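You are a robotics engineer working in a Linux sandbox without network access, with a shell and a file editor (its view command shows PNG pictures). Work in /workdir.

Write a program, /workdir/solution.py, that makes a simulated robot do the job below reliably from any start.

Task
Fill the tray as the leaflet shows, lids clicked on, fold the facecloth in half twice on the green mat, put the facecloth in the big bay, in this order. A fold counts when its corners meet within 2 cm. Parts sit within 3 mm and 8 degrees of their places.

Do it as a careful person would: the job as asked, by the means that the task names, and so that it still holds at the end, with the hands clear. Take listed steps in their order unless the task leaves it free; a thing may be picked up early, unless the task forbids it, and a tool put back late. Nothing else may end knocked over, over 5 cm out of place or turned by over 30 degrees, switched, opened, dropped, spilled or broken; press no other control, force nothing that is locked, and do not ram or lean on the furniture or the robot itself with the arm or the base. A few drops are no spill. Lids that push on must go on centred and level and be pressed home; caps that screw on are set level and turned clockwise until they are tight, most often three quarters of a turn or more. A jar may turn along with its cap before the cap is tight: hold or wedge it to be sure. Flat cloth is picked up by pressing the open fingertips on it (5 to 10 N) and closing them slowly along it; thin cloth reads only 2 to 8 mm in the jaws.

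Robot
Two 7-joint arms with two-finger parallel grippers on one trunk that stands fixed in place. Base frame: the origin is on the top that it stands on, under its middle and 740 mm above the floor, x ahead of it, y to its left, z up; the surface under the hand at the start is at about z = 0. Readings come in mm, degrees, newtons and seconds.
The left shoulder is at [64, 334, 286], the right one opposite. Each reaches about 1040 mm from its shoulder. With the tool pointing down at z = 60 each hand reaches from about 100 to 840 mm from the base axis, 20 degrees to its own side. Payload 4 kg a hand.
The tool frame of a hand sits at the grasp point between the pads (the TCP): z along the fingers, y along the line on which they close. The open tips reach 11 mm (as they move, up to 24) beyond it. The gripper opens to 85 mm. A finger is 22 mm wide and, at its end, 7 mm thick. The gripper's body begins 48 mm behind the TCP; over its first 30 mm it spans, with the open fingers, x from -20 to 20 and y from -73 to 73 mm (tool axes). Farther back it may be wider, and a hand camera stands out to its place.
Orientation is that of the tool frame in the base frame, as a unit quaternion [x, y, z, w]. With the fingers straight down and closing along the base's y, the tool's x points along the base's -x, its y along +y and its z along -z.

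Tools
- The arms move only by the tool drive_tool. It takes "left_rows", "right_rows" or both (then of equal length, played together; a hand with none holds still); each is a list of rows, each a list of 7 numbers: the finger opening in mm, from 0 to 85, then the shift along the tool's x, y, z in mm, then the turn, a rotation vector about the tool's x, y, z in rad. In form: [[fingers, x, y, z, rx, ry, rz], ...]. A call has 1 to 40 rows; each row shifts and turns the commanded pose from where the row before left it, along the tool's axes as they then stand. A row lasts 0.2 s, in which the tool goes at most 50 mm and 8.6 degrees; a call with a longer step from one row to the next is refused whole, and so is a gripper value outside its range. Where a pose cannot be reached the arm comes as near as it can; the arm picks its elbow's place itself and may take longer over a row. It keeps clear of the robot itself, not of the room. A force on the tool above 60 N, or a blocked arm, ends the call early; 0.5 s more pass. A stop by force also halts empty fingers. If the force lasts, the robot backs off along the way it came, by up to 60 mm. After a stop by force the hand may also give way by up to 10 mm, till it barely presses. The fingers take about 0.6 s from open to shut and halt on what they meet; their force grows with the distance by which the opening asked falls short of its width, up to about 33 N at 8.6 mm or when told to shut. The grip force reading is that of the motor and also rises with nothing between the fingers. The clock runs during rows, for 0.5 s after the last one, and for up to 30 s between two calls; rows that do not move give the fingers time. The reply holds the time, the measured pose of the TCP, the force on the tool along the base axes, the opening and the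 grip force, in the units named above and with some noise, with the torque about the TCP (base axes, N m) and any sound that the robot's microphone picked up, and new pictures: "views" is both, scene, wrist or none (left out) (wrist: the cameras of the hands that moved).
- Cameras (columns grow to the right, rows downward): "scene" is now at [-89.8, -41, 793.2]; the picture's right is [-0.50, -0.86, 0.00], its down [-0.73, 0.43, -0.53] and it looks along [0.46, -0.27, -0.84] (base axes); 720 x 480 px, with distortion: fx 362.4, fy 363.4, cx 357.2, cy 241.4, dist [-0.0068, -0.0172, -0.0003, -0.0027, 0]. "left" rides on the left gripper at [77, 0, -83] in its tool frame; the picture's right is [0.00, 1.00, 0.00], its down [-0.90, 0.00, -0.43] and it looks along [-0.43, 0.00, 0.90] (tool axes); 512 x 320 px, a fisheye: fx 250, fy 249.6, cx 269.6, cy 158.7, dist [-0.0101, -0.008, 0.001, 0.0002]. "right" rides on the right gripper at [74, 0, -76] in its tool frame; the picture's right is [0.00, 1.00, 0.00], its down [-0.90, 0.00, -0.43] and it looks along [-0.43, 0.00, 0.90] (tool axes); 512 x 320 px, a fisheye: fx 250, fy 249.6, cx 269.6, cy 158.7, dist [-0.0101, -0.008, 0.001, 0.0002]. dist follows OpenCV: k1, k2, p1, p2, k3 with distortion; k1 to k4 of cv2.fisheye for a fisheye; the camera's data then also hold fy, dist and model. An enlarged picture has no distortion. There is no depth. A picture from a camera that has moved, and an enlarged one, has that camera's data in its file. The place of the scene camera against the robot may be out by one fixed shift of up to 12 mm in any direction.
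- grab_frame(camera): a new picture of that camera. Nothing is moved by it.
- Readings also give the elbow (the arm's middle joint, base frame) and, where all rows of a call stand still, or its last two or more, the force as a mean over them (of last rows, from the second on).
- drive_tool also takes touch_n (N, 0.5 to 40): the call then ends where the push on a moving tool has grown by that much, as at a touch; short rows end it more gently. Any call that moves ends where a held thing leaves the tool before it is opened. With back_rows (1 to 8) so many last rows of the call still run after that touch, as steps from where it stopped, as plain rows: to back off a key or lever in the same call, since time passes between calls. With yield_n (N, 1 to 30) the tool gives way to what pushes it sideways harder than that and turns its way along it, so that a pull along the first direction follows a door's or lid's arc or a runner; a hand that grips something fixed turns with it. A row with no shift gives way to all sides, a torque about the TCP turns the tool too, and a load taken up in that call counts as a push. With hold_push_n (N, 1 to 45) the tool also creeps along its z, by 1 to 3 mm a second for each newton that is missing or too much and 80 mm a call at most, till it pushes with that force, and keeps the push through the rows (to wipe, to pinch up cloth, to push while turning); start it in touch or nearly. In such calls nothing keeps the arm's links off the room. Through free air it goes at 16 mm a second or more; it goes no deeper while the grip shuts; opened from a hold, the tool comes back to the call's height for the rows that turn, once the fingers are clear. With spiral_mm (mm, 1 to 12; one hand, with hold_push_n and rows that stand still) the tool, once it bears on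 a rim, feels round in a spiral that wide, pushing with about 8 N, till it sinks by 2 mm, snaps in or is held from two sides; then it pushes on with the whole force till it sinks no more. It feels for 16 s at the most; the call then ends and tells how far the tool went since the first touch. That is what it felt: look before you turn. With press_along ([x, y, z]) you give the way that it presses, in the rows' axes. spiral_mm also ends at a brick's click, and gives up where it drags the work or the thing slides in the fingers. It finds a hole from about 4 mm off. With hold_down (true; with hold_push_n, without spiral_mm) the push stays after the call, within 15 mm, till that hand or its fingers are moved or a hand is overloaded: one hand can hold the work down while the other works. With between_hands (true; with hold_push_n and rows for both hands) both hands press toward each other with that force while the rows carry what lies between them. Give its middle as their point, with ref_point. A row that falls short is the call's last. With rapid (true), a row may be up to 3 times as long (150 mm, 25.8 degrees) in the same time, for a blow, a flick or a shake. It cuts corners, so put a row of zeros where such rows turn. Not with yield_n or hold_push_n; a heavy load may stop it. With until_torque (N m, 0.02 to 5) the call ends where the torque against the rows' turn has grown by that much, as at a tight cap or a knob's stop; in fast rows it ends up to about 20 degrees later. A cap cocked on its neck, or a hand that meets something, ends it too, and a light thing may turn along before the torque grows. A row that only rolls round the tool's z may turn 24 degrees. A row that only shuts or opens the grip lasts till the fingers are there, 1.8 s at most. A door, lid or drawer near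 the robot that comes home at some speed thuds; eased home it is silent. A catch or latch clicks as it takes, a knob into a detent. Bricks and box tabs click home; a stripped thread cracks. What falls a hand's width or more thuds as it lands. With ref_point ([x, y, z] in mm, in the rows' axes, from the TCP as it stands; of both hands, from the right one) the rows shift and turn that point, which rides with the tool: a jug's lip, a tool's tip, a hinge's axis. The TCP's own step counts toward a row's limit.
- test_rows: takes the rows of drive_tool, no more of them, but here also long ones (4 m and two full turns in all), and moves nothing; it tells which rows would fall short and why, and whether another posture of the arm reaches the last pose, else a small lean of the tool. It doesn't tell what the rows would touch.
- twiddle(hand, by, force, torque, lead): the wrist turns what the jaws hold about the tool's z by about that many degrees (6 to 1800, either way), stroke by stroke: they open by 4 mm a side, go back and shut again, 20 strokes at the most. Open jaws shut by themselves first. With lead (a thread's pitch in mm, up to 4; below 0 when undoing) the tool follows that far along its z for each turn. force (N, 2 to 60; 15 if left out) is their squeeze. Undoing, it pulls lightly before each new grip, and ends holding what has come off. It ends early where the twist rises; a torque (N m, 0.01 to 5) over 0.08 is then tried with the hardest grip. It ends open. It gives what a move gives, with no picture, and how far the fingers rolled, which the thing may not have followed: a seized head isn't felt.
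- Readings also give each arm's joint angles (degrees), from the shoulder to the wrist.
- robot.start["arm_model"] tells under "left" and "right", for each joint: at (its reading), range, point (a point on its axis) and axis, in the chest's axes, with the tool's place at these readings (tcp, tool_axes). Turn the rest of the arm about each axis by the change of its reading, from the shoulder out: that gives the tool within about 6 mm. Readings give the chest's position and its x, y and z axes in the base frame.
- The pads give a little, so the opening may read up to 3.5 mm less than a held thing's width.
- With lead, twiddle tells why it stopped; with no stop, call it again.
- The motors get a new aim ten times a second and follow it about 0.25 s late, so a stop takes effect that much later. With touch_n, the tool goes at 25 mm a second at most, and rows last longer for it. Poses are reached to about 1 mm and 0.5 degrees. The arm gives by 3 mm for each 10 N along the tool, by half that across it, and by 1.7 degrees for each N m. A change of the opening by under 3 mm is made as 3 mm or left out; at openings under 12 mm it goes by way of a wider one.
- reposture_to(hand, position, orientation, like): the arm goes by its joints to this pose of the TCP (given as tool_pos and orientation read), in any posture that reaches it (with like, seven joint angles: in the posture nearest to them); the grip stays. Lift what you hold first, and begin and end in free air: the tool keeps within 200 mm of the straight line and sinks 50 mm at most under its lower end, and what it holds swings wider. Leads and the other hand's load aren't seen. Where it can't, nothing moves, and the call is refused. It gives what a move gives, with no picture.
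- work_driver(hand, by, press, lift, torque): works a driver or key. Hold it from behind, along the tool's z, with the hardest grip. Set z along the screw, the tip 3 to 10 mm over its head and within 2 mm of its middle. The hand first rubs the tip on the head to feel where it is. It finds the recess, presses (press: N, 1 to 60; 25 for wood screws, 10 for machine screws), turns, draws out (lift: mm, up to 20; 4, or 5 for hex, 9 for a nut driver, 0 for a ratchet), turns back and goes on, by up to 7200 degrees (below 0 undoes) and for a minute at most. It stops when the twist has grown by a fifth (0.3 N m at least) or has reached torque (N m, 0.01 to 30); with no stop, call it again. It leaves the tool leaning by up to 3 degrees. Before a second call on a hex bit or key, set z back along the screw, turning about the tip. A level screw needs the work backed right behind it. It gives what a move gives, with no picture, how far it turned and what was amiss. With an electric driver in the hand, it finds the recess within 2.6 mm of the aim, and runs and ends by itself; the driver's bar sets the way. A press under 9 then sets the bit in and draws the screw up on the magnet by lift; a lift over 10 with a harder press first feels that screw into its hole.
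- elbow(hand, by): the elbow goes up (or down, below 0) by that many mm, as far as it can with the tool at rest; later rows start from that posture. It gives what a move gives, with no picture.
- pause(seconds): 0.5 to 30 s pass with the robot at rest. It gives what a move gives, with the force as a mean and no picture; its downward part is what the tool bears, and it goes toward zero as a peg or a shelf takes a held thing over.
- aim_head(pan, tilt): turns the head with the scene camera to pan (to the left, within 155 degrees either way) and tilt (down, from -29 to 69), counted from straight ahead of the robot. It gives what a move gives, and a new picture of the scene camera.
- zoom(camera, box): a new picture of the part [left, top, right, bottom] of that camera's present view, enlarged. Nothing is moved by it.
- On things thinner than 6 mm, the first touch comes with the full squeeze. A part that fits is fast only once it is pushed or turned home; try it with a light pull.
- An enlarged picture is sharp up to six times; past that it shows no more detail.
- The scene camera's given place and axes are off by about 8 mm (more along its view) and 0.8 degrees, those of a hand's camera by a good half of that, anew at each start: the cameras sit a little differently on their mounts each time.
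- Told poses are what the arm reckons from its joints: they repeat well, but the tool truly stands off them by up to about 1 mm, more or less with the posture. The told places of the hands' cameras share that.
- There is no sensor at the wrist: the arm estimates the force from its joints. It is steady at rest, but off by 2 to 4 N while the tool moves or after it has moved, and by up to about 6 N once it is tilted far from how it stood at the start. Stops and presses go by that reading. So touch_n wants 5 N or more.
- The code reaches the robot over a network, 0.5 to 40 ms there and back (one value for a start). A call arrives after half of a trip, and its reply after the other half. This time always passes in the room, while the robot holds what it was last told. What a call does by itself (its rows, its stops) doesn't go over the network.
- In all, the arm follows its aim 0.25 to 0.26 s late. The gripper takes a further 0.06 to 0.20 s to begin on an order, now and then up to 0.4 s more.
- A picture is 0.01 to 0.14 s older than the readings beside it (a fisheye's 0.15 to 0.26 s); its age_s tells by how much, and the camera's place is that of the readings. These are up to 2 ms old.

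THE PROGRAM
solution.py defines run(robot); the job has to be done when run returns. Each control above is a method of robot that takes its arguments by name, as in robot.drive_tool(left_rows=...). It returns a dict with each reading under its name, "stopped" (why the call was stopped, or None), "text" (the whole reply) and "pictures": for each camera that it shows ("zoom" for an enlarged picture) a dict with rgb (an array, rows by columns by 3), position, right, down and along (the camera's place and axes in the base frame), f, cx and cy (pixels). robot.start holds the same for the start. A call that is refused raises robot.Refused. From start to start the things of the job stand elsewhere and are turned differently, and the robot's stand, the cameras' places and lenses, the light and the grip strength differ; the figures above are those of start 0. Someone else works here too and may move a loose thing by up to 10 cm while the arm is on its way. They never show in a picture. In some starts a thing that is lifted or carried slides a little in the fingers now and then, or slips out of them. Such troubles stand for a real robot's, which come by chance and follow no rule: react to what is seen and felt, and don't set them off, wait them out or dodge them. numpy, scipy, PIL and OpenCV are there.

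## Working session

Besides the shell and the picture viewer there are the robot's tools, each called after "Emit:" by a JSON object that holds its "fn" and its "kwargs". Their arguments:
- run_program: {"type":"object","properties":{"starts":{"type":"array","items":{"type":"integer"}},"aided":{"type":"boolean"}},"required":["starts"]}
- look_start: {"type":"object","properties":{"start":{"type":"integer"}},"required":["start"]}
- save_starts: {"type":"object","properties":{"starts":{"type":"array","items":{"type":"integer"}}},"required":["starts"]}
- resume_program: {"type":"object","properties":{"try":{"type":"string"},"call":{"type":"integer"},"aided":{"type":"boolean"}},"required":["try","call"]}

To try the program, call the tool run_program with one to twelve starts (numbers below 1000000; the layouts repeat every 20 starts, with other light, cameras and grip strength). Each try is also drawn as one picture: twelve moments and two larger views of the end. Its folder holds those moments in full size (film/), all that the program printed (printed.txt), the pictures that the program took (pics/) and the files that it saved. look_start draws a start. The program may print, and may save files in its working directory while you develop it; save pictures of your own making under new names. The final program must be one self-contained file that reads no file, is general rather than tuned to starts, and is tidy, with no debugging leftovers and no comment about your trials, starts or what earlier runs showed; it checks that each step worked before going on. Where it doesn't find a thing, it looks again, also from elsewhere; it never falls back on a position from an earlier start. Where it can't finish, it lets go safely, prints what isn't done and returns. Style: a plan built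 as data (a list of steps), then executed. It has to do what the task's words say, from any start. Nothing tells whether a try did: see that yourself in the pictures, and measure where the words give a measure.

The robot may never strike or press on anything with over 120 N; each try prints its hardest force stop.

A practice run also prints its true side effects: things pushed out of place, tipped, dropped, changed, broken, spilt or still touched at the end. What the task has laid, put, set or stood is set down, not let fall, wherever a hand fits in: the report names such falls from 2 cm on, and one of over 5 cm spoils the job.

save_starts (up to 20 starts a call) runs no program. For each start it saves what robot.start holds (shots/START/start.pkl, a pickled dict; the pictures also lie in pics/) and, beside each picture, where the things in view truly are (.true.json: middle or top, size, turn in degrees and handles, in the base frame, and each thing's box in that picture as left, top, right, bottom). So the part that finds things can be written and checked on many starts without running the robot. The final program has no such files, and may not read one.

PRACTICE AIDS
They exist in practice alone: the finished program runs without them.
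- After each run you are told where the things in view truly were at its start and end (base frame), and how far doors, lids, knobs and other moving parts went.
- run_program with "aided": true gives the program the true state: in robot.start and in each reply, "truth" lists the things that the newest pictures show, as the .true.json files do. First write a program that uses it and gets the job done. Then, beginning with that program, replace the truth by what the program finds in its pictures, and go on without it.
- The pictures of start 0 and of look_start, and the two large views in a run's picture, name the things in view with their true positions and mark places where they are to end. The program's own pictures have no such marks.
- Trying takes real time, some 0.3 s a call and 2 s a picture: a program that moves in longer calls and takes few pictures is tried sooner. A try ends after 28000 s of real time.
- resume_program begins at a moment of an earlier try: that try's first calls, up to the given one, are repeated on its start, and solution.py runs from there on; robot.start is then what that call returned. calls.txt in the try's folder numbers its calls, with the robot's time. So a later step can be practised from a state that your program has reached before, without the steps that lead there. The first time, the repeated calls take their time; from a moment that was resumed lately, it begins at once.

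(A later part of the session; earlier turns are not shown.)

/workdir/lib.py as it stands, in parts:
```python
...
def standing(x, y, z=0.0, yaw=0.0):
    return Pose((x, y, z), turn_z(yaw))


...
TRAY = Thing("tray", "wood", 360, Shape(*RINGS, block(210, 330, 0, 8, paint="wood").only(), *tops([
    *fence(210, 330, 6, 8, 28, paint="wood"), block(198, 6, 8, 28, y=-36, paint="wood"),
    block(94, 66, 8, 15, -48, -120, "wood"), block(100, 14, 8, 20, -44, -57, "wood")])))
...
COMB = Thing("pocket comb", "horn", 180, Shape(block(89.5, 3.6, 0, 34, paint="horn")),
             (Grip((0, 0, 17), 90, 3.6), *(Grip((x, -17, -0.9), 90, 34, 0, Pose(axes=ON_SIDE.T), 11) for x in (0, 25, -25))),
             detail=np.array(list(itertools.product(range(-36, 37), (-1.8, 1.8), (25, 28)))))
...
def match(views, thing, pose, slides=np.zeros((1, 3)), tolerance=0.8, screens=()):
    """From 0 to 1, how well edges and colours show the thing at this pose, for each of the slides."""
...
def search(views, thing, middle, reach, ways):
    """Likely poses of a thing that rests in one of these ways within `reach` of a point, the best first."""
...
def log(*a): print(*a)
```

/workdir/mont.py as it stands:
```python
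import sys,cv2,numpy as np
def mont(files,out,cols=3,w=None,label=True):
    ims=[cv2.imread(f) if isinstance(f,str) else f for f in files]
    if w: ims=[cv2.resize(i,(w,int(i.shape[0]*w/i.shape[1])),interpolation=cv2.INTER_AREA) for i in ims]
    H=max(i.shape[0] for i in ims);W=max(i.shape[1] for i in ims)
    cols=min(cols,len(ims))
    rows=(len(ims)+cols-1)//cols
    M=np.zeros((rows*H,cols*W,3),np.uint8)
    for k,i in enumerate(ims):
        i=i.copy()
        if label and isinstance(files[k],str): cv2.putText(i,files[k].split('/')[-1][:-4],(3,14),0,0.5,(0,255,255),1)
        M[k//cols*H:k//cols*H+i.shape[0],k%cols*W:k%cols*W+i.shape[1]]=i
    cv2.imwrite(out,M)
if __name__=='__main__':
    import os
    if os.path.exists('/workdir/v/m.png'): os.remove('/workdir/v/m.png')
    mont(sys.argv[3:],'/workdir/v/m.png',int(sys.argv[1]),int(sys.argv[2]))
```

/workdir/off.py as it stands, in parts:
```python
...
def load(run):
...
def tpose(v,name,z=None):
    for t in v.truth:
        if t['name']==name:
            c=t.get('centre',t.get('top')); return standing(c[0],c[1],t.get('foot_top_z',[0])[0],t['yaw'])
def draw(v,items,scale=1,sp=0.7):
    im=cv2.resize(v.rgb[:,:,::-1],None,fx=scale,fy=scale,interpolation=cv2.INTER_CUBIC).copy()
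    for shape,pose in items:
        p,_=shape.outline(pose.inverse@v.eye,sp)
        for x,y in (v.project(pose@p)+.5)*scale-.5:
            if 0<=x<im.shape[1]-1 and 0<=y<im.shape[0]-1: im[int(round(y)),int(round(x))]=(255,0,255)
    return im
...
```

```bash
cd /workdir && cat src/d_fit.py; grep -n "COMB" src/c_shapes.py; cat off.py; cat sv.py
```

```text
# ---------------------------------------------------------------- fitting shapes to pictures

PLAIN = 0.024


@per_view
def gradients(view):
    logs = np.log(cv2.GaussianBlur(view.rgb.astype(np.float32), (0, 0), 1.2) + 30)
    grey = logs.mean(2, keepdims=True)
    image = 0.6 * grey + 1.5 * (logs - grey)
    return [cv2.Sobel(image, cv2.CV_32F, *order, scale=1 / 8) for order in ((1, 0), (0, 1))]


def edge_evidence(over, beside):
    """From 0 to 1, given how steeply the picture changes across a line and along it."""
    strength = np.maximum(over - 1.2 * beside - 0.003, 0)
    return strength / (strength + 0.02)


@per_view
def edge_maps(view, blur):
    """For eight directions of an edge, the evidence for one within about `blur` pixels."""
    gx, gy = gradients(view)
    steep = [np.linalg.norm(gx * float(np.cos(a)) + gy * float(np.sin(a)), axis=-1) for a in np.arange(8) * np.pi / 8]
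    widened = (cv2.dilate(edge_evidence(steep[k - 4], steep[k]), disc(blur // 2)) for k in range(8))
    return np.array([cv2.GaussianBlur(image, (0, 0), blur / 2) for image in widened], np.float16)


def silhouette(view, shape, pose, grow=0):
    mask = np.zeros(view.rgb.shape[:2], np.uint8)
    for solid in shape.solids:
        corners = pose @ solid.corners
        corners = corners[(corners - view.eye) @ view.axes[:, 2] > 3]
        if len(corners) > 2:
            cv2.fillConvexPoly(mask, cv2.convexHull(np.clip(view.project(corners), -2e4, 2e4).astype(np.int32)), 1)
    return cv2.dilate(mask, np.ones((2 * grow + 1,) * 2)) > 0


@per_view
def open_pixels(view):
    """Where the camera's own fingers are not in the way."""
    clear = ~silhouette(view, gripper_shape(round(view.opening)), view.tool, 3)
    clear[[0, -1]] = clear[:, [0, -1]] = False
    return clear


def tally(view, maps, points, layers=0):
    """For each row of points, the mean of the maps where the view shows them and the share that it shows."""
    pixels = np.clip(view.project(points) + 0.5, 0, np.array(view.rgb.shape[1::-1]) - 1).astype(int)
    seen = open_pixels(view)[pixels[..., 1], pixels[..., 0]]
    return np.array([(maps[layers, pixels[..., 1], pixels[..., 0]] * seen).mean(-1, float), seen.mean(-1)])


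def unscreened(view, points, screens):
    seen = np.ones(len(points), bool)
    for shape, pose in (*screens, *view.other_hand):
        seen &= ~shape.hides(pose.inverse @ points, pose.inverse @ view.eye, skin=0.3)
    seen[0] = True
    return seen


def match(views, thing, pose, slides=np.zeros((1, 3)), tolerance=0.8, screens=()):
    """From 0 to 1, how well edges and colours show the thing at this pose, for each of the slides."""
    shape, totals = thing.shape, np.zeros((3, 2, len(slides)))
    for view in views:
        middle = pose @ shape.middle
        if not view.frames(view.project(middle + slides), -100).any():
            continue
        eye = pose.inverse @ (view.eye - slides.mean(0))
        points, directions = shape.outline(eye, max(shape.radius / 25, tolerance * 2))
        along = view.project(pose @ (points + directions)) - view.project(pose @ points)
        bins = np.rint(np.arctan2(along[:, 1], along[:, 0]) * 8 / np.pi).astype(int) % 8
        blur = int(np.clip(1.5 ** round(np.log(tolerance * view.f / norm(middle - view.eye)) / np.log(1.5)), 2, 25))
        seen = unscreened(view, pose @ points, screens)
        totals[0] += tally(view, edge_maps(view, blur), pose @ points[seen] + slides[:, None], bins[seen])
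        inside, paints, beside = shape.patches(eye, 15 if len(slides) > 1 else 31)
        seen = unscreened(view, pose @ inside, screens)
        for paint in set(paints[seen]):
            chosen = seen & (paints == paint)
            totals[1] += (tally(view, paint_map(view, paint)[None], pose @ inside[chosen] + slides[:, None])
                          * chosen.sum() / seen.sum())
        totals[2] += tally(view, paint_map(view, thing.paint)[None], pose @ beside + slides[:, None])
    edges, colour, spill = totals[:, 0] / (totals[:, 1] + 0.1)
    return np.sqrt(edges * colour * (1 - 0.6 * spill))


@functools.cache
def grid(reach, step):
    steps = np.arange(-(reach // step), reach // step + 1) * step
    return np.array([(x, y, 0.0) for x in steps for y in steps])


def search_step(thing):
    return float(np.clip(thing.shape.radius / 13, 2.5, 9))


def turned_ways(thing, rest, first, last):
    """A way to rest, turned from one heading to another in steps fine enough for a search."""
    step = np.degrees(1.8 * search_step(thing) / thing.shape.radius)
    return [standing(0, 0, 0, yaw) @ rest for yaw in np.arange(first, last + 0.1, step)]


def search(views, thing, middle, reach, ways):
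    """Likely poses of a thing that rests in one of these ways within `reach` of a point, the best first."""
    step = search_step(thing)
    tile = min(max(60, thing.shape.radius), reach)
    marks = np.array([s.corners.mean(0) for s in thing.shape.solids if s.paint == thing.paint]) * [0.3, 0.3, 1]
    found = []
    for corner, way in itertools.product(grid(reach + 0.9 * tile, 2 * tile), ways):
        pose, slides = way.shifted(middle + corner), grid(tile, step)
        colour, seen = sum(tally(v, paint_map(v, thing.paint)[None], pose @ marks + slides[:, None]) for v in views)
        slides = slides[colour / (seen + 0.3) > 0.2]
        if len(slides):
            scores = match(views, thing, pose, slides, step)
            found.append((scores.max(), pose.shifted(slides[scores.argmax()])))
    distinct = []
    for _, pose in sorted(found, key=lambda entry: -entry[0]):
        if all(norm(pose.at - other.at) > 4 * step or pose.angle_to(other) > 40 for other in distinct):
            distinct.append(pose)
            yield pose


def paint_spots(views, thing, middle, reach, known):
    """Points above the table where all views show a patch of the thing's paint, apart from the known things."""
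    ground = grid(reach, 4)
    points = at_height(middle, 0) + ground + np.arange(2, 70, 4)[:, None, None] * UP
    colour, seen = sum(tally(view, paint_map(view, thing.paint)[None], points[..., None, :]) for view in views)
    votes = (colour / (seen + 0.5)) ** 3
    for shape, pose in known:
        votes[votes > 0.05] *= shape.distance(pose.inverse @ points[votes > 0.05]) > 3
    side = round(np.sqrt(len(ground)))
    near, around = (ndimage.gaussian_filter(votes.reshape(-1, side, side), np.array([0.5, k, k]) * thing.shape.radius / 14,
                                            mode=("constant", "nearest", "nearest")) for k in (1, 2))
    votes = near - 1.3 * around
    peaks = np.flatnonzero((votes == ndimage.maximum_filter(votes, 13)) & (votes > 0.15 * votes.max()))
    return points.reshape(-1, 3)[peaks[np.argsort(-votes.ravel()[peaks])]]


def climb(views, thing, pose, tolerances, screens=()):
    """Turns and shifts a pose in all ways, in ever finer steps, while the pictures agree better; returns score and pose."""
    cube = np.array(list(itertools.product((0, -0.5, 0.5, -1, 1), repeat=3)))
    for tolerance in tolerances:
        for _ in range(6):
            middle = pose @ thing.shape.middle
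            steps = np.diag([1.2 * tolerance / max(np.delete(thing.shape.size, k)) * 2 for k in range(3)]).clip(0, 0.5)
            turned = [pose.axes @ turn(step) for step in (np.zeros(3), *steps, *-steps)]
            poses = [Pose(middle - axes @ thing.shape.middle, axes) for axes in turned]
            scores = np.array([match(views, thing, way, cube * tolerance, tolerance, screens) for way in poses])
            which, slide = np.unravel_index(scores.argmax(), scores.shape)
            pose = poses[which].shifted(cube[slide] * tolerance)
            if which == 0:
                break
    return scores.max(), pose


def search_tumbled(views, thing, spot):
    """Likely poses, turned any way, of a thing whose paint shows about this spot."""
    painted = np.mean([solid.corners.mean(0) for solid in thing.shape.solids if solid.paint == thing.paint], 0)
    step = thing.shape.radius / 8
    slides = np.array(list(itertools.product(range(-2, 3), repeat=3))) * step
    found = []
    for axes in Rotation.random(400 if thing.period == 180 else 200, 0).as_matrix():
        pose = Pose(spot - axes @ painted, axes)
        scores = match(views, thing, pose, slides, step)
        found.append((scores.max(), pose.shifted(slides[scores.argmax()])))
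    return [climb(views, thing, pose, (step, step / 2)) for _, pose in sorted(found, key=lambda entry: -entry[0])[:5]]


def busyness(views, thing, pose, screens):
    """How much the pictures vary where the thing's teeth or mouth would be."""
    values = []
    for view in views:
        points = pose @ thing.detail[~thing.shape.hides(thing.detail, pose.inverse @ view.eye)]
        if len(points):
            pixels = view.project(points[unscreened(view, points, screens)])
            if min(cv2.minAreaRect(np.float32(pixels))[1]) > 0.25 * view.f * min(thing.shape.size) / norm(view.eye - pose.at):
                values += list(np.linalg.norm(np.hstack([sample(g, pixels) for g in gradients(view)]), axis=1))
    return float(np.mean(values)) if len(values) > 60 else PLAIN


def right_way_up(views, thing, pose, screens):
    """Tells a thing's ends apart: by its teeth or mouth if it has them, or else by how well the pictures agree."""
    ways = [pose, pose @ Pose(UP * thing.shape.size[2], ON_SIDE @ ON_SIDE)]
    if thing.detail is not None:
        log('  busy', *['%.4f' % busyness(views, thing, way, screens) for way in ways])
        return max(ways, key=lambda way: busyness(views, thing, way, screens))
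    if not thing.girths:
        return min(ways, key=lambda way: way.tilt)
    spun = [way @ standing(0, 0, 0, yaw) for way in ways for yaw in np.arange(0, thing.period or 1, 11.25)]
    return max(spun, key=lambda way: match(views, thing, way, screens=screens)[0])


def levelled(thing, pose):
    """The pose set level on the table or on the tray's floor, if it nearly stands so on a flat side."""
    side = np.abs(pose.axes[2]).argmax()
    normal = pose.axes[:, side] * np.sign(pose.axes[2, side])
    rest = thing.resting(turn(np.cross(normal, UP)) @ pose.axes)
    shift = pose @ thing.shape.middle - rest @ thing.shape.middle
    floor = min((0, BIG_BAY.at[2]), key=lambda level: abs(level - shift[2]))
    is_level = (side == 2 or not thing.girths) and normal[2] > (0.998 if side == 2 else 0.99) and abs(shift[2] - floor) < 3
    return rest.shifted(at_height(shift, floor)) if is_level else pose


class EdgeScan:
    """How strong an edge the picture shows across each of a shape's edge points, `reach` mm to either side."""

    def __init__(self, view, points, directions, reach):
        inside = view.frames(view.project(points), 4)
        self.view, self.inside, self.points = view, inside, points[inside]
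        self.pixels = view.project(self.points)
        along = unit(view.project(self.points + directions[inside] * 0.1) - self.pixels)
        self.across = along[:, ::-1] * [-1, 1]
        self.scale = view.f / norm(points.mean(0) - view.eye)
        self.half = int(reach * self.scale) + 3
        self.offsets = np.arange(-self.half, self.half + 1.0)
        spots = self.pixels[:, None] + self.across[:, None] * self.offsets[:, None]
        gx, gy = (np.mean([sample(g, spots + along[:, None] * k) for k in (-2, 0, 2)], 0) for g in gradients(view))
        over, beside = (np.linalg.norm(gx * d[:, None, :1] + gy * d[:, None, 1:], axis=-1)
                        for d in (self.across, along))
        middle, before, after = over[:, 1:-1], over[:, :-2], over[:, 2:]
        self.peaks = self.offsets[1:-1] + (after - before) / np.maximum(4 * middle - 2 * before - 2 * after, 1e-9)
        self.weights = ((middle > before) & (middle >= after)) * edge_evidence(over, beside)[:, 1:-1]

    def shift_to(self, points):
        """How many pixels these points lie across the edge from the scanned ones."""
        return np.sum((self.view.project(points) - self.pixels) * self.across, -1)

    def support(self, shifts, blur):
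        """The summed evidence for edges at these shifts; the last axis runs over the points."""
        sigma = max(blur * self.scale, 1.0)
        spread = np.minimum(ndimage.gaussian_filter1d(self.weights, sigma, axis=1, mode="constant") * sigma * 2.5, 1)
        columns = np.clip(np.rint(shifts).astype(int) + self.half - 1, 0, spread.shape[1] - 1)
        return spread[np.arange(len(spread)), columns].sum(-1)

    def nearest(self, shifts, blur):
        """For each point the likeliest edge near its shift, and a weight."""
        sigma = max(blur * self.scale, 1.2)
        likely = self.weights * np.exp(-0.5 * (np.clip(self.peaks - shifts[:, None], -999, 999) / sigma) ** 2)
        best = np.arange(len(likely)), likely.argmax(1)
        return np.where(likely[best] > 0, self.peaks[best], shifts), likely[best]


def slopes_of(function, count):
    base = function(np.zeros(count))
    return np.column_stack([(function(step) - base) / 0.02 for step in np.eye(count) * 0.02])


def solve_scans(scans, slopes, shifts, blurs, stiffness, pull=0.0):
    """The change of parameters that lays the scanned points on edges, starting from these shifts."""
    cuts = np.cumsum([len(s.points) for s in scans])[:-1]
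    for blur in blurs:
        found, weights = np.hstack([s.nearest(part, blur) for s, part in zip(scans, np.split(shifts, cuts))])
        weighted = slopes.T * weights
        change = np.linalg.solve(weighted @ slopes + np.diag(stiffness), weighted @ found - stiffness * pull)
        shifts = slopes @ change
    return change, weights


def scan_shape(view, shape, pose, reach, screens=()):
    """Scans for the edges of a shape that neither the camera's own hand nor the `screens` hide."""
    points, directions = shape.outline(pose.inverse @ view.eye, max(0.6, shape.radius / 50))
    points, directions = pose @ points, directions @ pose.axes.T
    seen = unscreened(view, points, (*screens, (gripper_shape(round(view.opening)), view.tool)))
    return EdgeScan(view, points[seen], directions[seen], reach)


def best_slide(scans, reach, ways=((1, 0, 0), (0, 1, 0))):
    """The shift along these ways, up to `reach`, that lays most scanned points on edges."""
    steps = np.linspace(-reach, reach, 25)
    slides = np.array(list(itertools.product(steps, repeat=len(ways))))
    score = sum(s.support(slides @ [s.shift_to(s.points + way) for way in ways], reach / 24) for s in scans)
    return slides[np.argmax(score * (1 - 0.03 * np.linalg.norm(slides, axis=1) / reach))] @ np.array(ways)


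ON_TABLE = (20, 20, 0.01, 0.01, 0.01, 20)
LOOSE = (20, 20, 1.0, 2.0, 2.0, 20)
FREE = (20,) * 6
IN_SEAT = (1, 1, 0.1, 0.5, 0.5, 1)


def refine(views, shape, pose, reach, play=ON_TABLE, screens=(), frame=None):
    """Lays a shape's edges on the pictures'. `play` is how far it may go along and about the frame's axes."""
    frame = frame or Pose(pose @ shape.middle)
    ways = frame.axes.T[np.argsort(play[:3])[1:]]
    total = np.zeros(6)

    def moved(change):
        return frame @ Pose(change[:3], turn(np.radians(change[3:]))) @ frame.inverse @ pose

    for span in (reach, max(reach / 2.5, 1), max(reach / 6, 0.8)):
        now = moved(total)
        scans = [s for s in (scan_shape(v, shape, now, span * 1.8, screens) for v in views) if len(s.points) > 5]
        if not scans:
            break
        slopes = slopes_of(lambda change: np.concatenate(
            [s.shift_to(moved(total + change) @ (now.inverse @ s.points)) for s in scans]), 6)
        slide = best_slide(scans, span, ways)
        start = np.concatenate([s.shift_to(s.points + slide) for s in scans])
        blurs = np.maximum(span * np.array([0.4, 0.3, 0.25, 0.2, 0.2]), 0.3)
        total += solve_scans(scans, slopes, start, blurs, 8 / np.square(play), total)[0]
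    return moved(total)


def fit_mount(views, shape, pose, reaches, pose_known=False):
    """Corrects the mount of the camera that took these views of one fixed thing; returns its pose and the support."""
    mount = views[0].mount
    for reach in reaches:
        scans = [scan_shape(v, shape, pose, reach * 1.5) for v in views]

        def moved(change):
            return standing(*(pose.at[:2] + change[6:8]), pose.at[2], pose.yaw + change[8])

        def shifts_by(change):
            mount[:] += change[:6]
            shifts = [s.shift_to(moved(change) @ (pose.inverse @ s.points)) for s in scans]
            mount[:] -= change[:6]
            return np.concatenate(shifts)

        start = np.concatenate([s.shift_to(s.points + best_slide([s], reach)) for s in scans])
        stiffness = np.array([5.0] * 3 + [500.0] * 3 + [1e9 if pose_known else 1e-3] * 3)
        change, weights = solve_scans(scans, slopes_of(shifts_by, 9), start, [max(reach / 12, 0.4)] * 4,
                                      stiffness, np.r_[mount, 0, 0, 0])
        mount += change[:6]
        pose = moved(change)
    return pose, float(weights.mean())
273:COMB = Thing("pocket comb", "horn", 180, Shape(block(89.5, 3.6, 0, 34, paint="horn")),
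import pickle,glob,json,sys,types,time
from lib import *
import lib
from mont import mont
np.set_printoptions(precision=2,suppress=True,linewidth=200)
def load(run):
    run=run if run.startswith('/') or run.startswith('runs') else 'runs/'+run
    files=sorted(glob.glob(run+'/pics/*_zoom.png'),key=lambda f:int(f.split('/')[-1].split('_')[0])); recs=[]
    with open(run+'/views.pkl','rb') as f:
        while True:
            try: recs.append(pickle.load(f))
            except EOFError: break
    files=files[-len(recs):] if len(files)>len(recs) else files
    TT={}; out=[]; mounts={'left':np.zeros(6),'right':np.zeros(6)}
    for r,fn in zip(recs,files):
        if r['side']=='scene': continue
        v=View.__new__(View); v.__dict__.update(r); v.file=fn
        v.rgb=cv2.imread(fn)[:,:,::-1].copy(); v.tool=Pose(*r['tool']); mounts[r['side']][:]=r['mount']; v.mount=mounts[r['side']]
        v.memo={}; o=r.get('other'); v.other_hand=[(gripper_shape(round(o[2])),Pose(*o[:2])),(wrist_shape(o[3]),Pose(*o[:2]))] if o else []
        if 'table_tint' not in r: v.table_tint=TT.setdefault(r['side'],usual_tint(cv2.imread(run+f'/pics/000_{r["side"]}.png')[:,:,::-1]))
        out.append(v)
    return out
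def tpose(v,name,z=None):
    for t in v.truth:
        if t['name']==name:
            c=t.get('centre',t.get('top')); return standing(c[0],c[1],t.get('foot_top_z',[0])[0],t['yaw'])
def draw(v,items,scale=1,sp=0.7):
    im=cv2.resize(v.rgb[:,:,::-1],None,fx=scale,fy=scale,interpolation=cv2.INTER_CUBIC).copy()
    for shape,pose in items:
        p,_=shape.outline(pose.inverse@v.eye,sp)
        for x,y in (v.project(pose@p)+.5)*scale-.5:
            if 0<=x<im.shape[1]-1 and 0<=y<im.shape[0]-1: im[int(round(y)),int(round(x))]=(255,0,255)
    return im
def uv(u,v,z=0): return np.array([(u+v)*.70711,(v-u)*.70711,z])
def touv(p): p=np.asarray(p,float); return np.stack([(p[...,0]-p[...,1])*.70711,(p[...,0]+p[...,1])*.70711,p[...,2]],-1)
import os
try: os.remove('/workdir/v/m.png')
except OSError: pass
"""sv.py COLS run:n,n ... raw views with true corners"""
from t9 import *
ims=[]
for arg in sys.argv[2:]:
    run,ns=arg.split(':'); run=run.replace('/','_start')
    for v in load(run):
        if str(v.n) in ns.split(','):
            im=v.rgb[:,:,::-1].copy()
            t=[t for t in v.truth or [] if t['name']=='facecloth']
            if t:
                for k,p in enumerate(v.project(np.array(t[0]['own_corners']))): cv2.circle(im,tuple(int(round(x)) for x in p),2,[(255,0,0),(0,255,255),(0,0,0),(255,255,0)][k],-1)
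            cv2.putText(im,f'{run[9:]}:{v.n}',(3,14),0,0.5,(0,255,255),1); ims.append(im)
mont(ims,'v/m.png',int(sys.argv[1]),min(512,1560//int(sys.argv[1])))
```

```bash
cd /workdir && cat > a.py <<'E'
from off import *
ims=[]
for run in ('037_start201','037_start197','037_start205'):
    V=load(run)
    k=next(i for i,v in enumerate(V) if 'comb' in str(getattr(v,'tag','')) and v.side=='right' and v.opening<6)
    for v in V[k-1:k+1]:
        t=[t for t in v.truth if t['name']=='pocket comb']; print(run,v.n,v.side,t,v.eye,v.tool.at)
        ims.append(draw(v,[(COMB.shape,tpose(v,'pocket comb'))],1,2.5))
mont(ims,'v/m.png',2,640)
E
python3 a.py
```

```text
037_start201 114 left [{'name': 'pocket comb', 'centre': [327.0, -491.0, 49.0], 'size': [90.0, 4.0, 34.0], 'yaw': -45.0, 'tilt': 0, 'foot_top_z': [32.0, 66.0]}] [ 211.9  -163.55  235.02] [ 292.4 -207.8  170.1]
037_start201 115 right [{'name': 'pocket comb', 'centre': [327.0, -491.0, 49.0], 'size': [90.0, 4.0, 34.0], 'yaw': -45.0, 'tilt': 0, 'foot_top_z': [32.0, 66.0]}] [ 383.22 -543.8   152.12] [ 326.6 -490.3   72.5]
037_start197 129 left [{'name': 'pocket comb', 'centre': [328.0, -492.0, 47.0], 'size': [90.0, 4.0, 34.0], 'yaw': -45.0, 'tilt': 0, 'foot_top_z': [30.0, 64.0]}] [ 201.79 -161.73  233.67] [ 294.  -208.7  169.7]
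037_start197 130 right [{'name': 'pocket comb', 'centre': [328.0, -492.0, 47.0], 'size': [90.0, 4.0, 34.0], 'yaw': -45.0, 'tilt': 0, 'foot_top_z': [30.0, 64.0]}] [ 385.46 -541.2   153.62] [ 328.8 -492.    72.3]
037_start205 169 left [{'name': 'pocket comb', 'centre': [329.0, -495.0, 49.0], 'size': [90.0, 4.0, 34.0], 'yaw': -46.0, 'tilt': 0, 'foot_top_z': [32.0, 66.0]}] [ 207.07 -164.91  234.53] [ 297.9 -210.4  169.9]
037_start205 170 right [{'name': 'pocket comb', 'centre': [329.0, -495.0, 49.0], 'size': [90.0, 4.0, 34.0], 'yaw': -46.0, 'tilt': 0, 'foot_top_z': [32.0, 66.0]}] [ 381.07 -554.8   160.2 ] [ 329.  -494.2   72.5]
```

View /workdir/v/m.png

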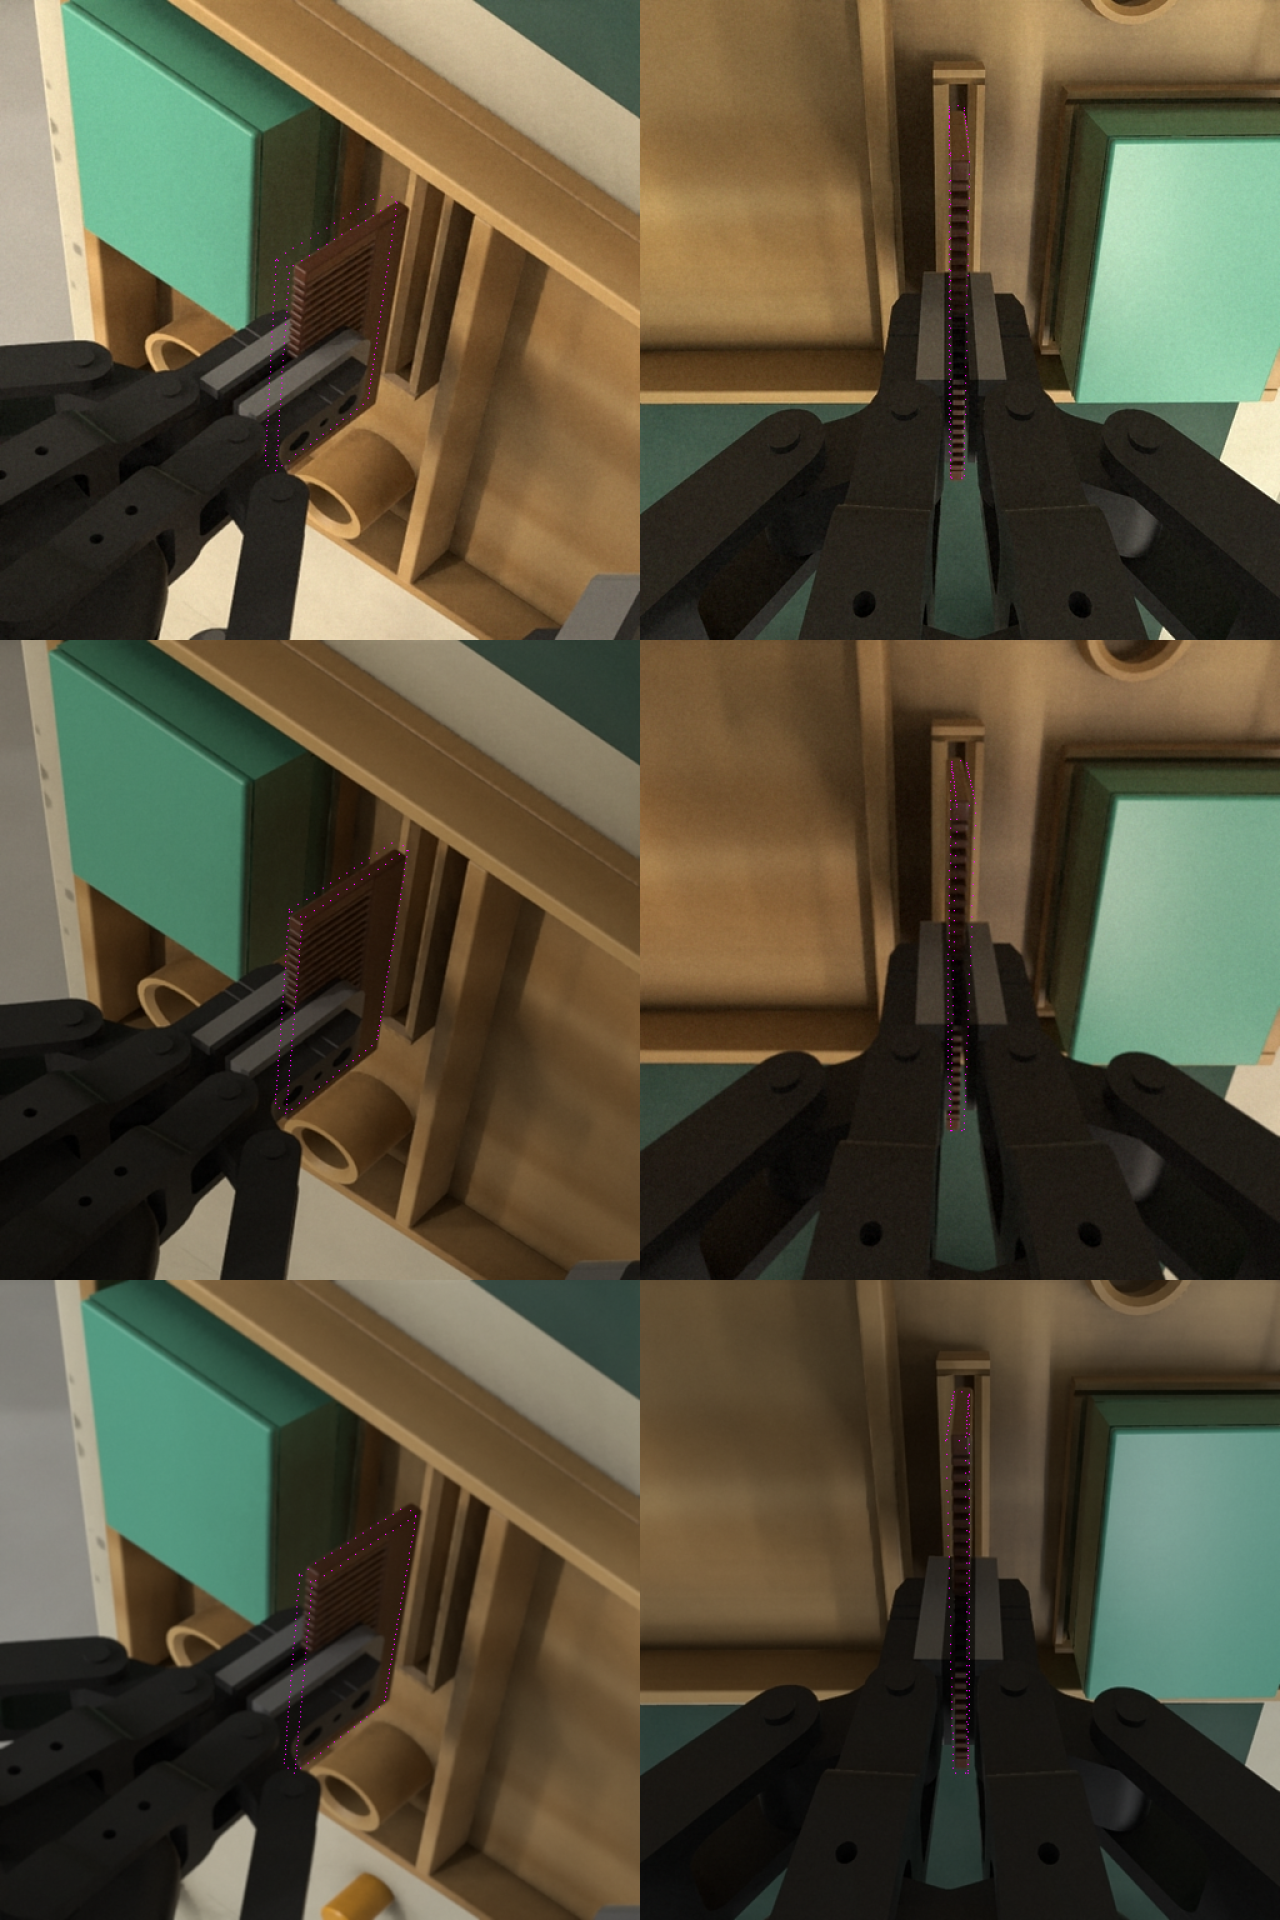

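```bash
cd /workdir && sed -i "s/v.rgb=cv2.imread(fn)/v.m0=np.array(r['mount']); v.rgb=cv2.imread(fn)/" off.py && cat > a.py <<'E'
from off import *
ims=[]
for run in ('037_start201','037_start197','037_start205'):
    V=load(run)
    k=next(i for i,v in enumerate(V) if 'comb' in str(getattr(v,'tag','')) and v.side=='right' and v.opening<6)
    v=V[k-1]; v.mount=v.m0; print(v.m0, [t for t in v.truth if t['name']=='tray'])
    tray=tpose(v,'tray') or standing(400,-484,0,-45)
    ims.append(draw(v,[(COMB.shape,tpose(v,'pocket comb')),(TRAY.shape,tray)],1.5,1.2))
mont(ims,'v/m.png',2,760)
E
python3 a.py; grep -n "def post_watcher" -A22 src/e_bench.py
```

```text
[-3.37  2.96 -6.76 -0.3  -0.12 -0.25] [{'name': 'tray', 'centre': [400.0, -484.0, 17.0], 'size': [210.0, 330.0, 34.0], 'yaw': -45.0, 'tilt': 0, 'foot_top_z': [0.0, 34.0]}]
[-1.7  -1.86 -3.36  0.1   0.09  0.41] [{'name': 'tray', 'centre': [399.0, -484.0, 17.0], 'size': [210.0, 330.0, 34.0], 'yaw': -45.0, 'tilt': 0, 'foot_top_z': [0.0, 34.0]}]
[-4.31  1.55 -3.92  0.01 -0.55  0.22] [{'name': 'tray', 'centre': [400.0, -484.0, 17.0], 'size': [210.0, 330.0, 34.0], 'yaw': -45.0, 'tilt': 0, 'foot_top_z': [0.0, 34.0]}]
202:def post_watcher(bench):
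203-    """Sets the left hand where its camera sees the tray's seats from the side, and corrects that camera's mount."""
204-    hand, tray = bench.rig.left, bench.poses[TRAY]
205-    seats = tray @ [0, -100, 20]
206-    gaze = hand.outward(seats)
207-    for point in ([-270, 120, 170], [-250, 100, 200]):
208-        bench.travel(hand, Pose(tray @ point, hand_axes(gaze - 120, -24, gaze)), rest=3)
209-        views = [hand.look(tray.at, 260), hand.look(seats, 125), hand.look(tray @ [55, -100, 20], 65)]
210-        balance_colours(views[0], tray @ [260, 0, 0] + grid(150, 10))
211-        _, support = calibrate(views, tray, tray_known=True)
212-        log('watcher', hand.mount, support, hand.table_tint * 100, hand.reading('joint angles'))
213-        if support > 0.4:
214-            return
215-    raise StepFailed("the left camera could not be set on the tray")
216-
217-
218-def survey(bench, facing_change=0):
219-    hand, tray = bench.rig.right, bench.poses[TRAY]
220-    lookouts = [tray @ [x, y, LOOKOUT_HEIGHT] for x, y in ((150, 110), (330, 110), (330, -110), (150, -130))]
221-    return [bench.look_from(hand, point, hand.outward(point) + facing_change) for point in lookouts]
222-
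223-
224-def note_holder(bench, views):
```

View /workdir/v/m.png

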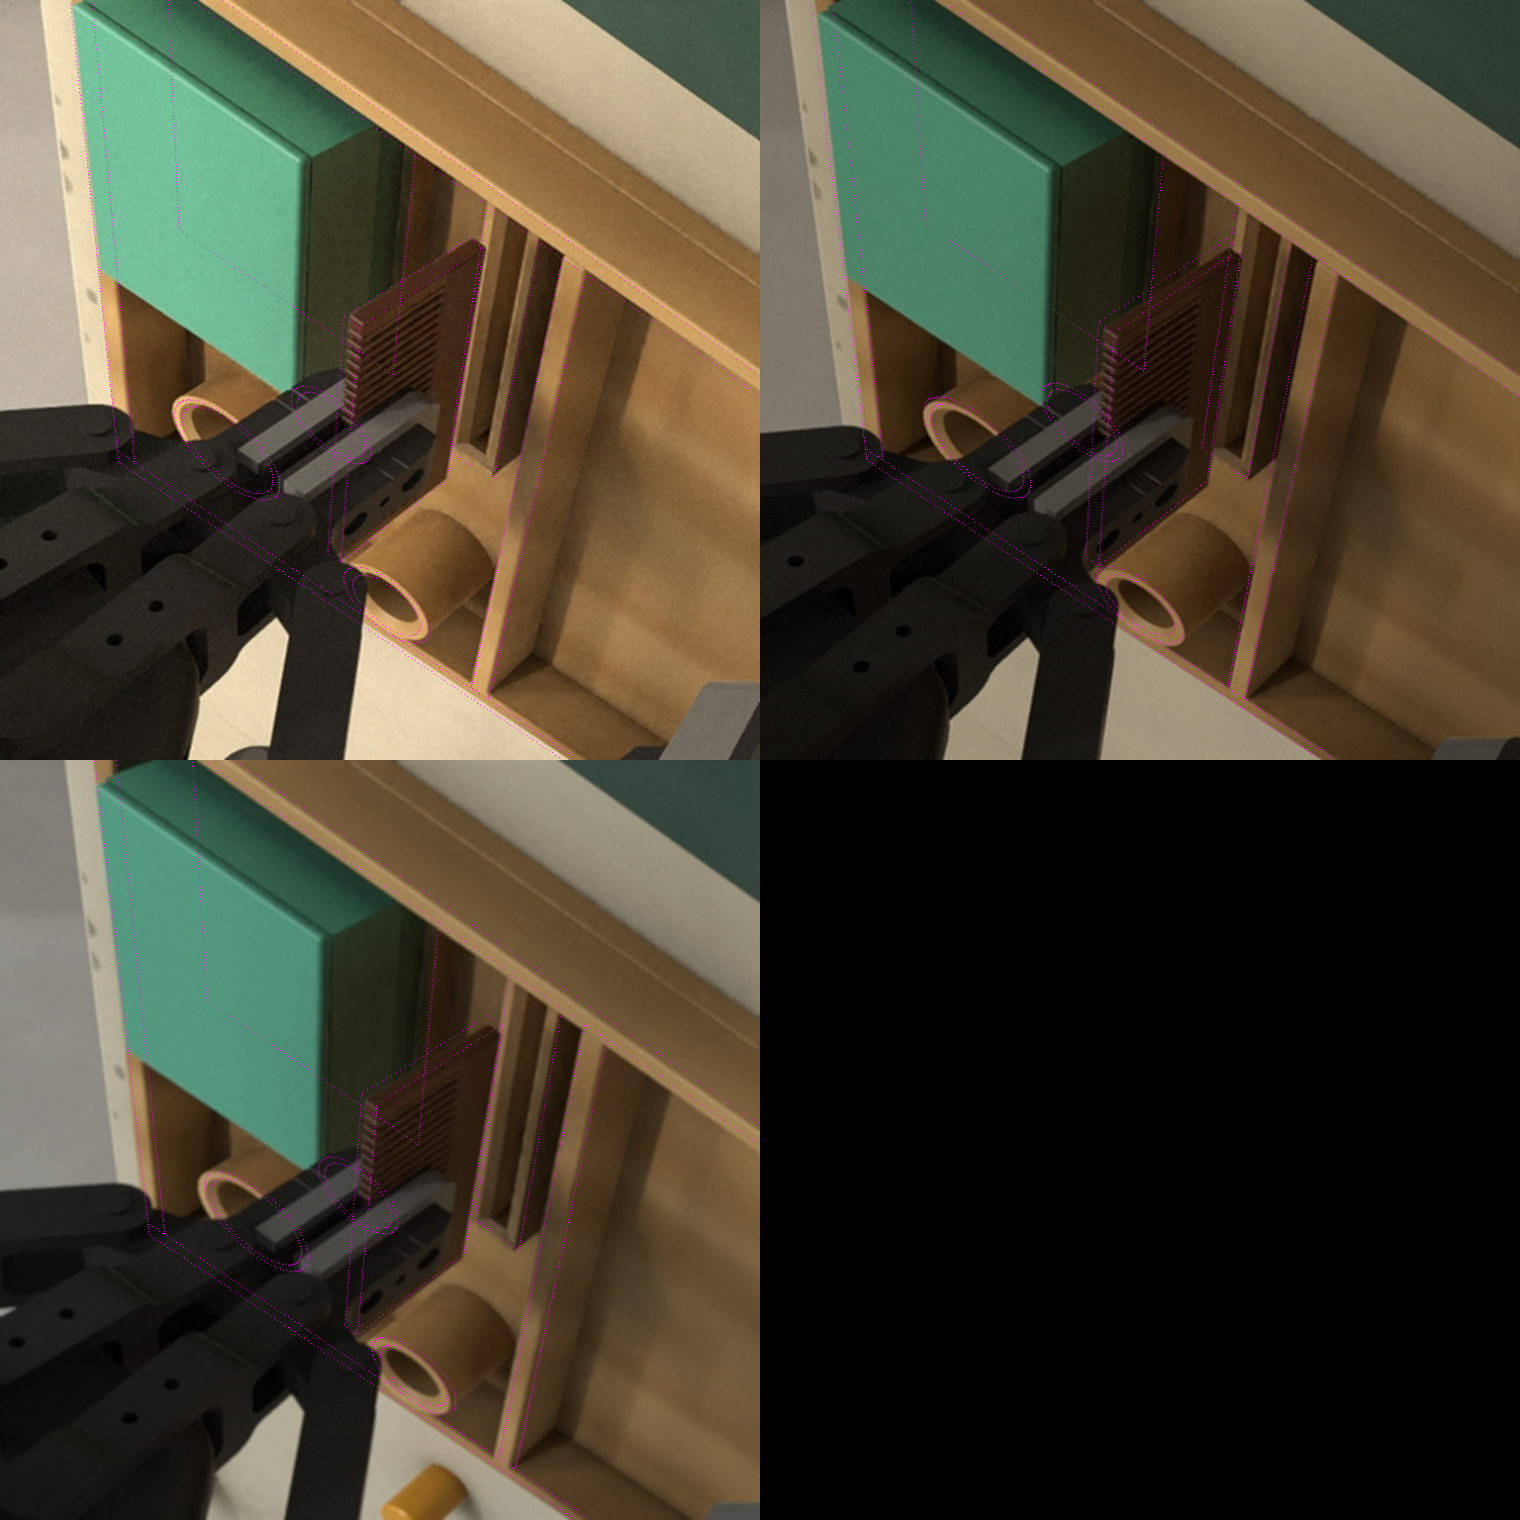

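```bash
cd /workdir && cat > a.py <<'E'
import re,glob
for f in sorted(glob.glob('runs/032_*/log.txt')+glob.glob('runs/037_*/log.txt')):
    part=None; seq=[]; out={}
    for l in open(f):
        m=re.match(r'STEP put the (.*) in its',l)
        if m: part=m.group(1); seq=out.setdefault(part,[])
        if l.startswith('STEP check'): break
        if l.startswith('  down'): seq.append(re.search(r'\[(.*?)\]',l).group(1).split()[2])
        if l.startswith('  SPIRAL'): seq.append('SP'+re.search(r'\[(.*?)\]',l).group(1).split()[2])
        if l.startswith('  in hand'): seq.append('| '+re.search(r'(d\[.*?\] r\[.*?\])',l).group(1))
        if l.startswith('  fallen'): seq.append('FALLEN')
        if l.startswith('  SLIPPED'): seq.append('SLIP')
    for p,s in out.items():
        if len(s)>2: print(f[5:8],f[14:17],p,' '.join(s)[:420])
E
python3 a.py
```

```text
032 132 soap case lid | d[0.6 0.3 -0.7] r[0.4 -0.1 -0.1] 8.1 2.1
032 132 pocket comb | d[-0.8 -0.3 -2.7] r[0.3 0.2 0.3] | d[1.9 0.4 1.1] r[-0.1 -0.6 0.3] 0.9 FALLEN | d[-0.9 -0.1 -1.4] r[0.4 0.5 0.1] 1.2
032 135 pocket comb SLIP FALLEN FALLEN FALLEN | d[0.2 0.4 1.4] r[-0.4 0.4 -0.6] 3.6 0.1
032 135 toothpaste tube | d[24.8 -1.5 14.5] r[1.2 5.2 -0.9] 11.1 11. 11. | d[9. -0.6 -2.6] r[-0.1 8.4 -0.7] 0.6
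032 136 soap case lid SLIP FALLEN | d[1.1 0.3 3.3] r[0.8 -1. 0.3] 1.8
032 137 soap bar FALLEN FALLEN | d[2.1 0.1 0.2] r[1.3 0.6 0.3] 4.8 FALLEN FALLEN FALLEN FALLEN FALLEN | d[1.7 -0.4 7.4] r[-0.6 7.1 -0.2] 0.1
032 139 soap case lid | d[0.9 -0.1 0.5] r[-0.3 0.5 -0.3] 0.4 FALLEN | d[-0.8 -0.3 0.4] r[0.1 -0.2 -0.3] 2.1
032 142 soap case SLIP FALLEN | d[1.5 -0.2 -0.6] r[2.3 -0. 0.2] 1.
032 142 pocket comb | d[3.3 0.9 0.] r[-0.9 0.7 -0.1] 8.9 4.6 4.1 | d[-4. 0. -1.8] r[-0.4 -7.3 -0.2] | d[-1.1 0.3 -0.7] r[0.5 -0.4 0.2] 0.7 FALLEN SLIP FALLEN SLIP FALLEN | d[-0.6 0.6 -0.2] r[2.4 -0.3 -0.1] 0.5 FALLEN | d[-0. -0.2 0.6] r[-1.4 0.7 -0.4] 0.2 FALLEN FALLEN FALLEN FALLEN FALLEN FALLEN FALLEN | d[0.2 0.1 0.2] r[-0. -0. -0.1] 0.4 FALLEN | d[1.8 0.4 -0.8] r[-0.6 1.4 0.] 0.1
032 143 soap bar FALLEN | d[1. -0.1 -1.1] r[1. -1.3 -0.1] 6.7
032 143 pocket comb | d[-2.9 0.6 -0.3] r[-1. 1.1 -0.5] 13.2 13. 11.9 | d[1.3 0.2 0.3] r[-0.1 0.7 0.2] 11.9 11.7 11.5 | d[4.4 0.1 -0.3] r[0.6 -0.1 0.9] -0.2
037 196 soap case lid | d[-0.7 -0.8 0.7] r[0.1 -0.6 -0.2] -0.2 FALLEN | d[-0.9 -1.2 0.] r[0.8 -0.2 0.1] 1.
037 196 pocket comb SLIP FALLEN | d[2.1 0.2 0.3] r[-1.2 0.4 -0.6] 9.7 7.8 4.3 | d[-1.8 0.1 -0.6] r[-0.2 -7. -0.3] | d[-3.1 -0.5 -1.6] r[0.1 -0.6 0.7] 0.7 FALLEN | d[3.3 0. 1.1] r[-0.8 1. -1.] 9.3 6.8 4. | d[-1.1 0.4 -1.1] r[-0.3 -6.2 -0.5] | d[-2.2 -0.1 -0.3] r[-0.4 -0.4 0.1] 0.2 FALLEN | d[4.1 0.4 0.3] r[-1.2 2.1 -1.7] 4. 4. 4. | d[-8.8 -0. -1.9] r[-0.2 -6.6 0.4] | d[2.7 -0.5 -0.4] r[-0.1 -0.9 1.] 0.6 FALLEN | d[1.9 -0. -0.4] r[-0.5 1.
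037 196 balm cap | d[4. -0.3 0.8] r[0.1 1.6 0.5] 15.3 8.8 -1.6
037 197 pocket comb | d[4.4 0.6 1.8] r[-0.8 2. -1.3] 9. 7.6 4.5 | d[-2.5 0.1 -0.6] r[-0.7 -7.4 0.6] | d[-3.7 -0.9 -1.2] r[0.6 -0.5 0.4] -0. FALLEN | d[4.2 0.8 0.7] r[-1.2 1.4 -1.3] 8.9 7.7 4.3 | d[-9. 0.3 -1.4] r[-0.3 -6.8 0.2] | d[-0.1 0.5 0.3] r[0. -0.1 -0.] -0.5 FALLEN | d[4.1 0.8 0.7] r[-1.4 1.4 -1.] 9.7 7.6 4.1 | d[-3.2 -0.2 -0.6] r[0.1 -7.7 0.6] | d[-3.7 -0.6 -1.6] r[0.2 -0.4 0.2] 0.4 FALLEN | d[0.2 0. 0.5] r[-1.4 -0.2 0.1] 0.4
037 197 balm stick | d[2.7 0.2 0.2] r[-0.3 -0.4 -0.1] 9.9 0.5
037 199 soap case lid | d[-0.7 0.8 0.9] r[0.6 0.2 0.4] 0. FALLEN | d[0.9 0.6 -0.1] r[-0.4 -0. -0.2] 1.8
037 200 toothpaste tube | d[1.4 -0.8 -1.5] r[0.8 1. 1.4] | d[0.4 -0.2 -0.7] r[-0.2 -0.2 3.7] 1.7 FALLEN | d[0.5 -0.8 -0.7] r[0.3 0.6 -1.1] 0.5
037 201 pocket comb | d[3.7 1. 0.5] r[-0.8 1.6 -0.7] 9.5 9.3 7.4 | d[-3.4 0.2 -0.8] r[-0.5 -6.8 0.5] | d[-1.8 -1.4 -1.6] r[1.5 0.3 -0.2] 1. FALLEN | d[3.3 0.4 0.2] r[-0.3 1.5 -0.6] 10. 8.6 5.4 | d[-1.9 1. 0.5] r[-0.7 -7.2 0.3] | d[-5.4 -1. -1.5] r[0.1 0.4 -0.5] 0.4 FALLEN | d[4.5 1.2 0.6] r[-0.7 1.4 -0.7] 9.5 9. 8.6 | d[-1.9 -0.1 -0.5] r[-0.2 -4.7 -0.2] 9.8 8.9 6.2 | d[-2. 0.2 -0.1] r[-0. -6.3 0.2] | d[-6.2 -0.2 -1.5] r[-0.6 -0.4 0.1] -
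037 205 soap case SLIP FALLEN | d[-0.4 0.9 -0.6] r[0.1 -0.5 0.9] 0.9
037 205 soap bar SLIP FALLEN | d[0.1 0.6 -0.5] r[0.8 -0.6 -0.3] 5.6
037 205 pocket comb | d[5. 0.5 -1.] r[-0.8 1.9 -0.8] 9.6 9.8 8.6 | d[0.8 0.1 -0.1] r[0.2 -0.2 -0.1] 10.5 9.3 8.7 | d[-0.4 -0.2 -0.4] r[0. -1.4 -0.6] 9.7 9.8 9.3 SP7.6 | d[-0.7 -0.1 -0.1] r[-0. -3.5 0.1] | d[0.2 0.4 -0.8] r[1.3 -2.6 2.] 1.8 FALLEN | d[0.9 0.5 -1.] r[0.2 0. 0.9] 0.7
037 205 toothbrush cap SLIP FALLEN | d[1.1 1.4 -0.7] r[-0.9 0.3 -0.1] 1.9
037 205 toothpaste tube SLIP FALLEN | d[0.3 -0.1 -0.8] r[0.3 0.7 -0.3] 0.9
037 205 balm cap | d[1.2 0.4 -1.2] r[-0.6 4.1 0.1] 12.1 -0.4
037 206 soap case SLIP FALLEN | d[0.8 0.1 -0.3] r[1. -0.1 -0.4] 0.8
037 206 soap bar SLIP FALLEN | d[-0.6 0.6 -1.3] r[1. -0.6 0.6] 5.6 | d[-0.3 -0.6 2.5] r[1.1 -2.4 0.2] 2.5
037 206 soap case lid | d[1.8 0.4 -0.2] r[-2.8 0.8 -0.3] 12. 10.9 -2.5
037 206 pocket comb SLIP FALLEN FALLEN FALLEN FALLEN FALLEN FALLEN FALLEN | d[0.8 0.1 -0.9] r[0.9 1.4 -0.4] 0.7
037 206 toothpaste tube | d[0.4 0.9 1.3] r[-0.8 0.7 -1.] 0.8 | d[0.7 3. -0.1] r[-2.6 0.6 0.2] 0.4
037 206 balm stick | d[6. 1.1 7.] r[-1.6 -5.6 0.] 14.6 14.5 14.4 | d[8.1 2. 4.6] r[-3.9 13.3 -0.5] | d[-0.3 0.7 -0.8] r[-0.9 2.3 0.4] -0.
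037 207 pocket comb SLIP FALLEN | d[0.8 -0.5 -0.3] r[1.3 -0.2 0.] 0.6 FALLEN | d[1.2 0.7 0.8] r[-2.1 -0. 0.6] 10.7 0.3 FALLEN | d[-0.7 0.3 0.1] r[0.1 0.7 0.2] 0.5 FALLEN | d[-1.4 -0.9 -0.5] r[1.1 -0.2 0.8] 12.9 12.6 12.4 | d[0.3 0. -0.9] r[-0.2 1.3 0.] 12.9 11.6 7.8 | d[2.3 -0. -1.5] r[0.1 7.5 0.1] | d[1.4 0.2 0.7] r[-0.7 -1.4 0.2] 1.5 FALLEN | d[0.2 0.4 0.2] r[-0.2 0.5 -0.2] 10.9 0.4
037 207 toothbrush cap SLIP FALLEN | d[-0. 0.1 -0.8] r[0.3 -0.1 1.6] 1.9
```

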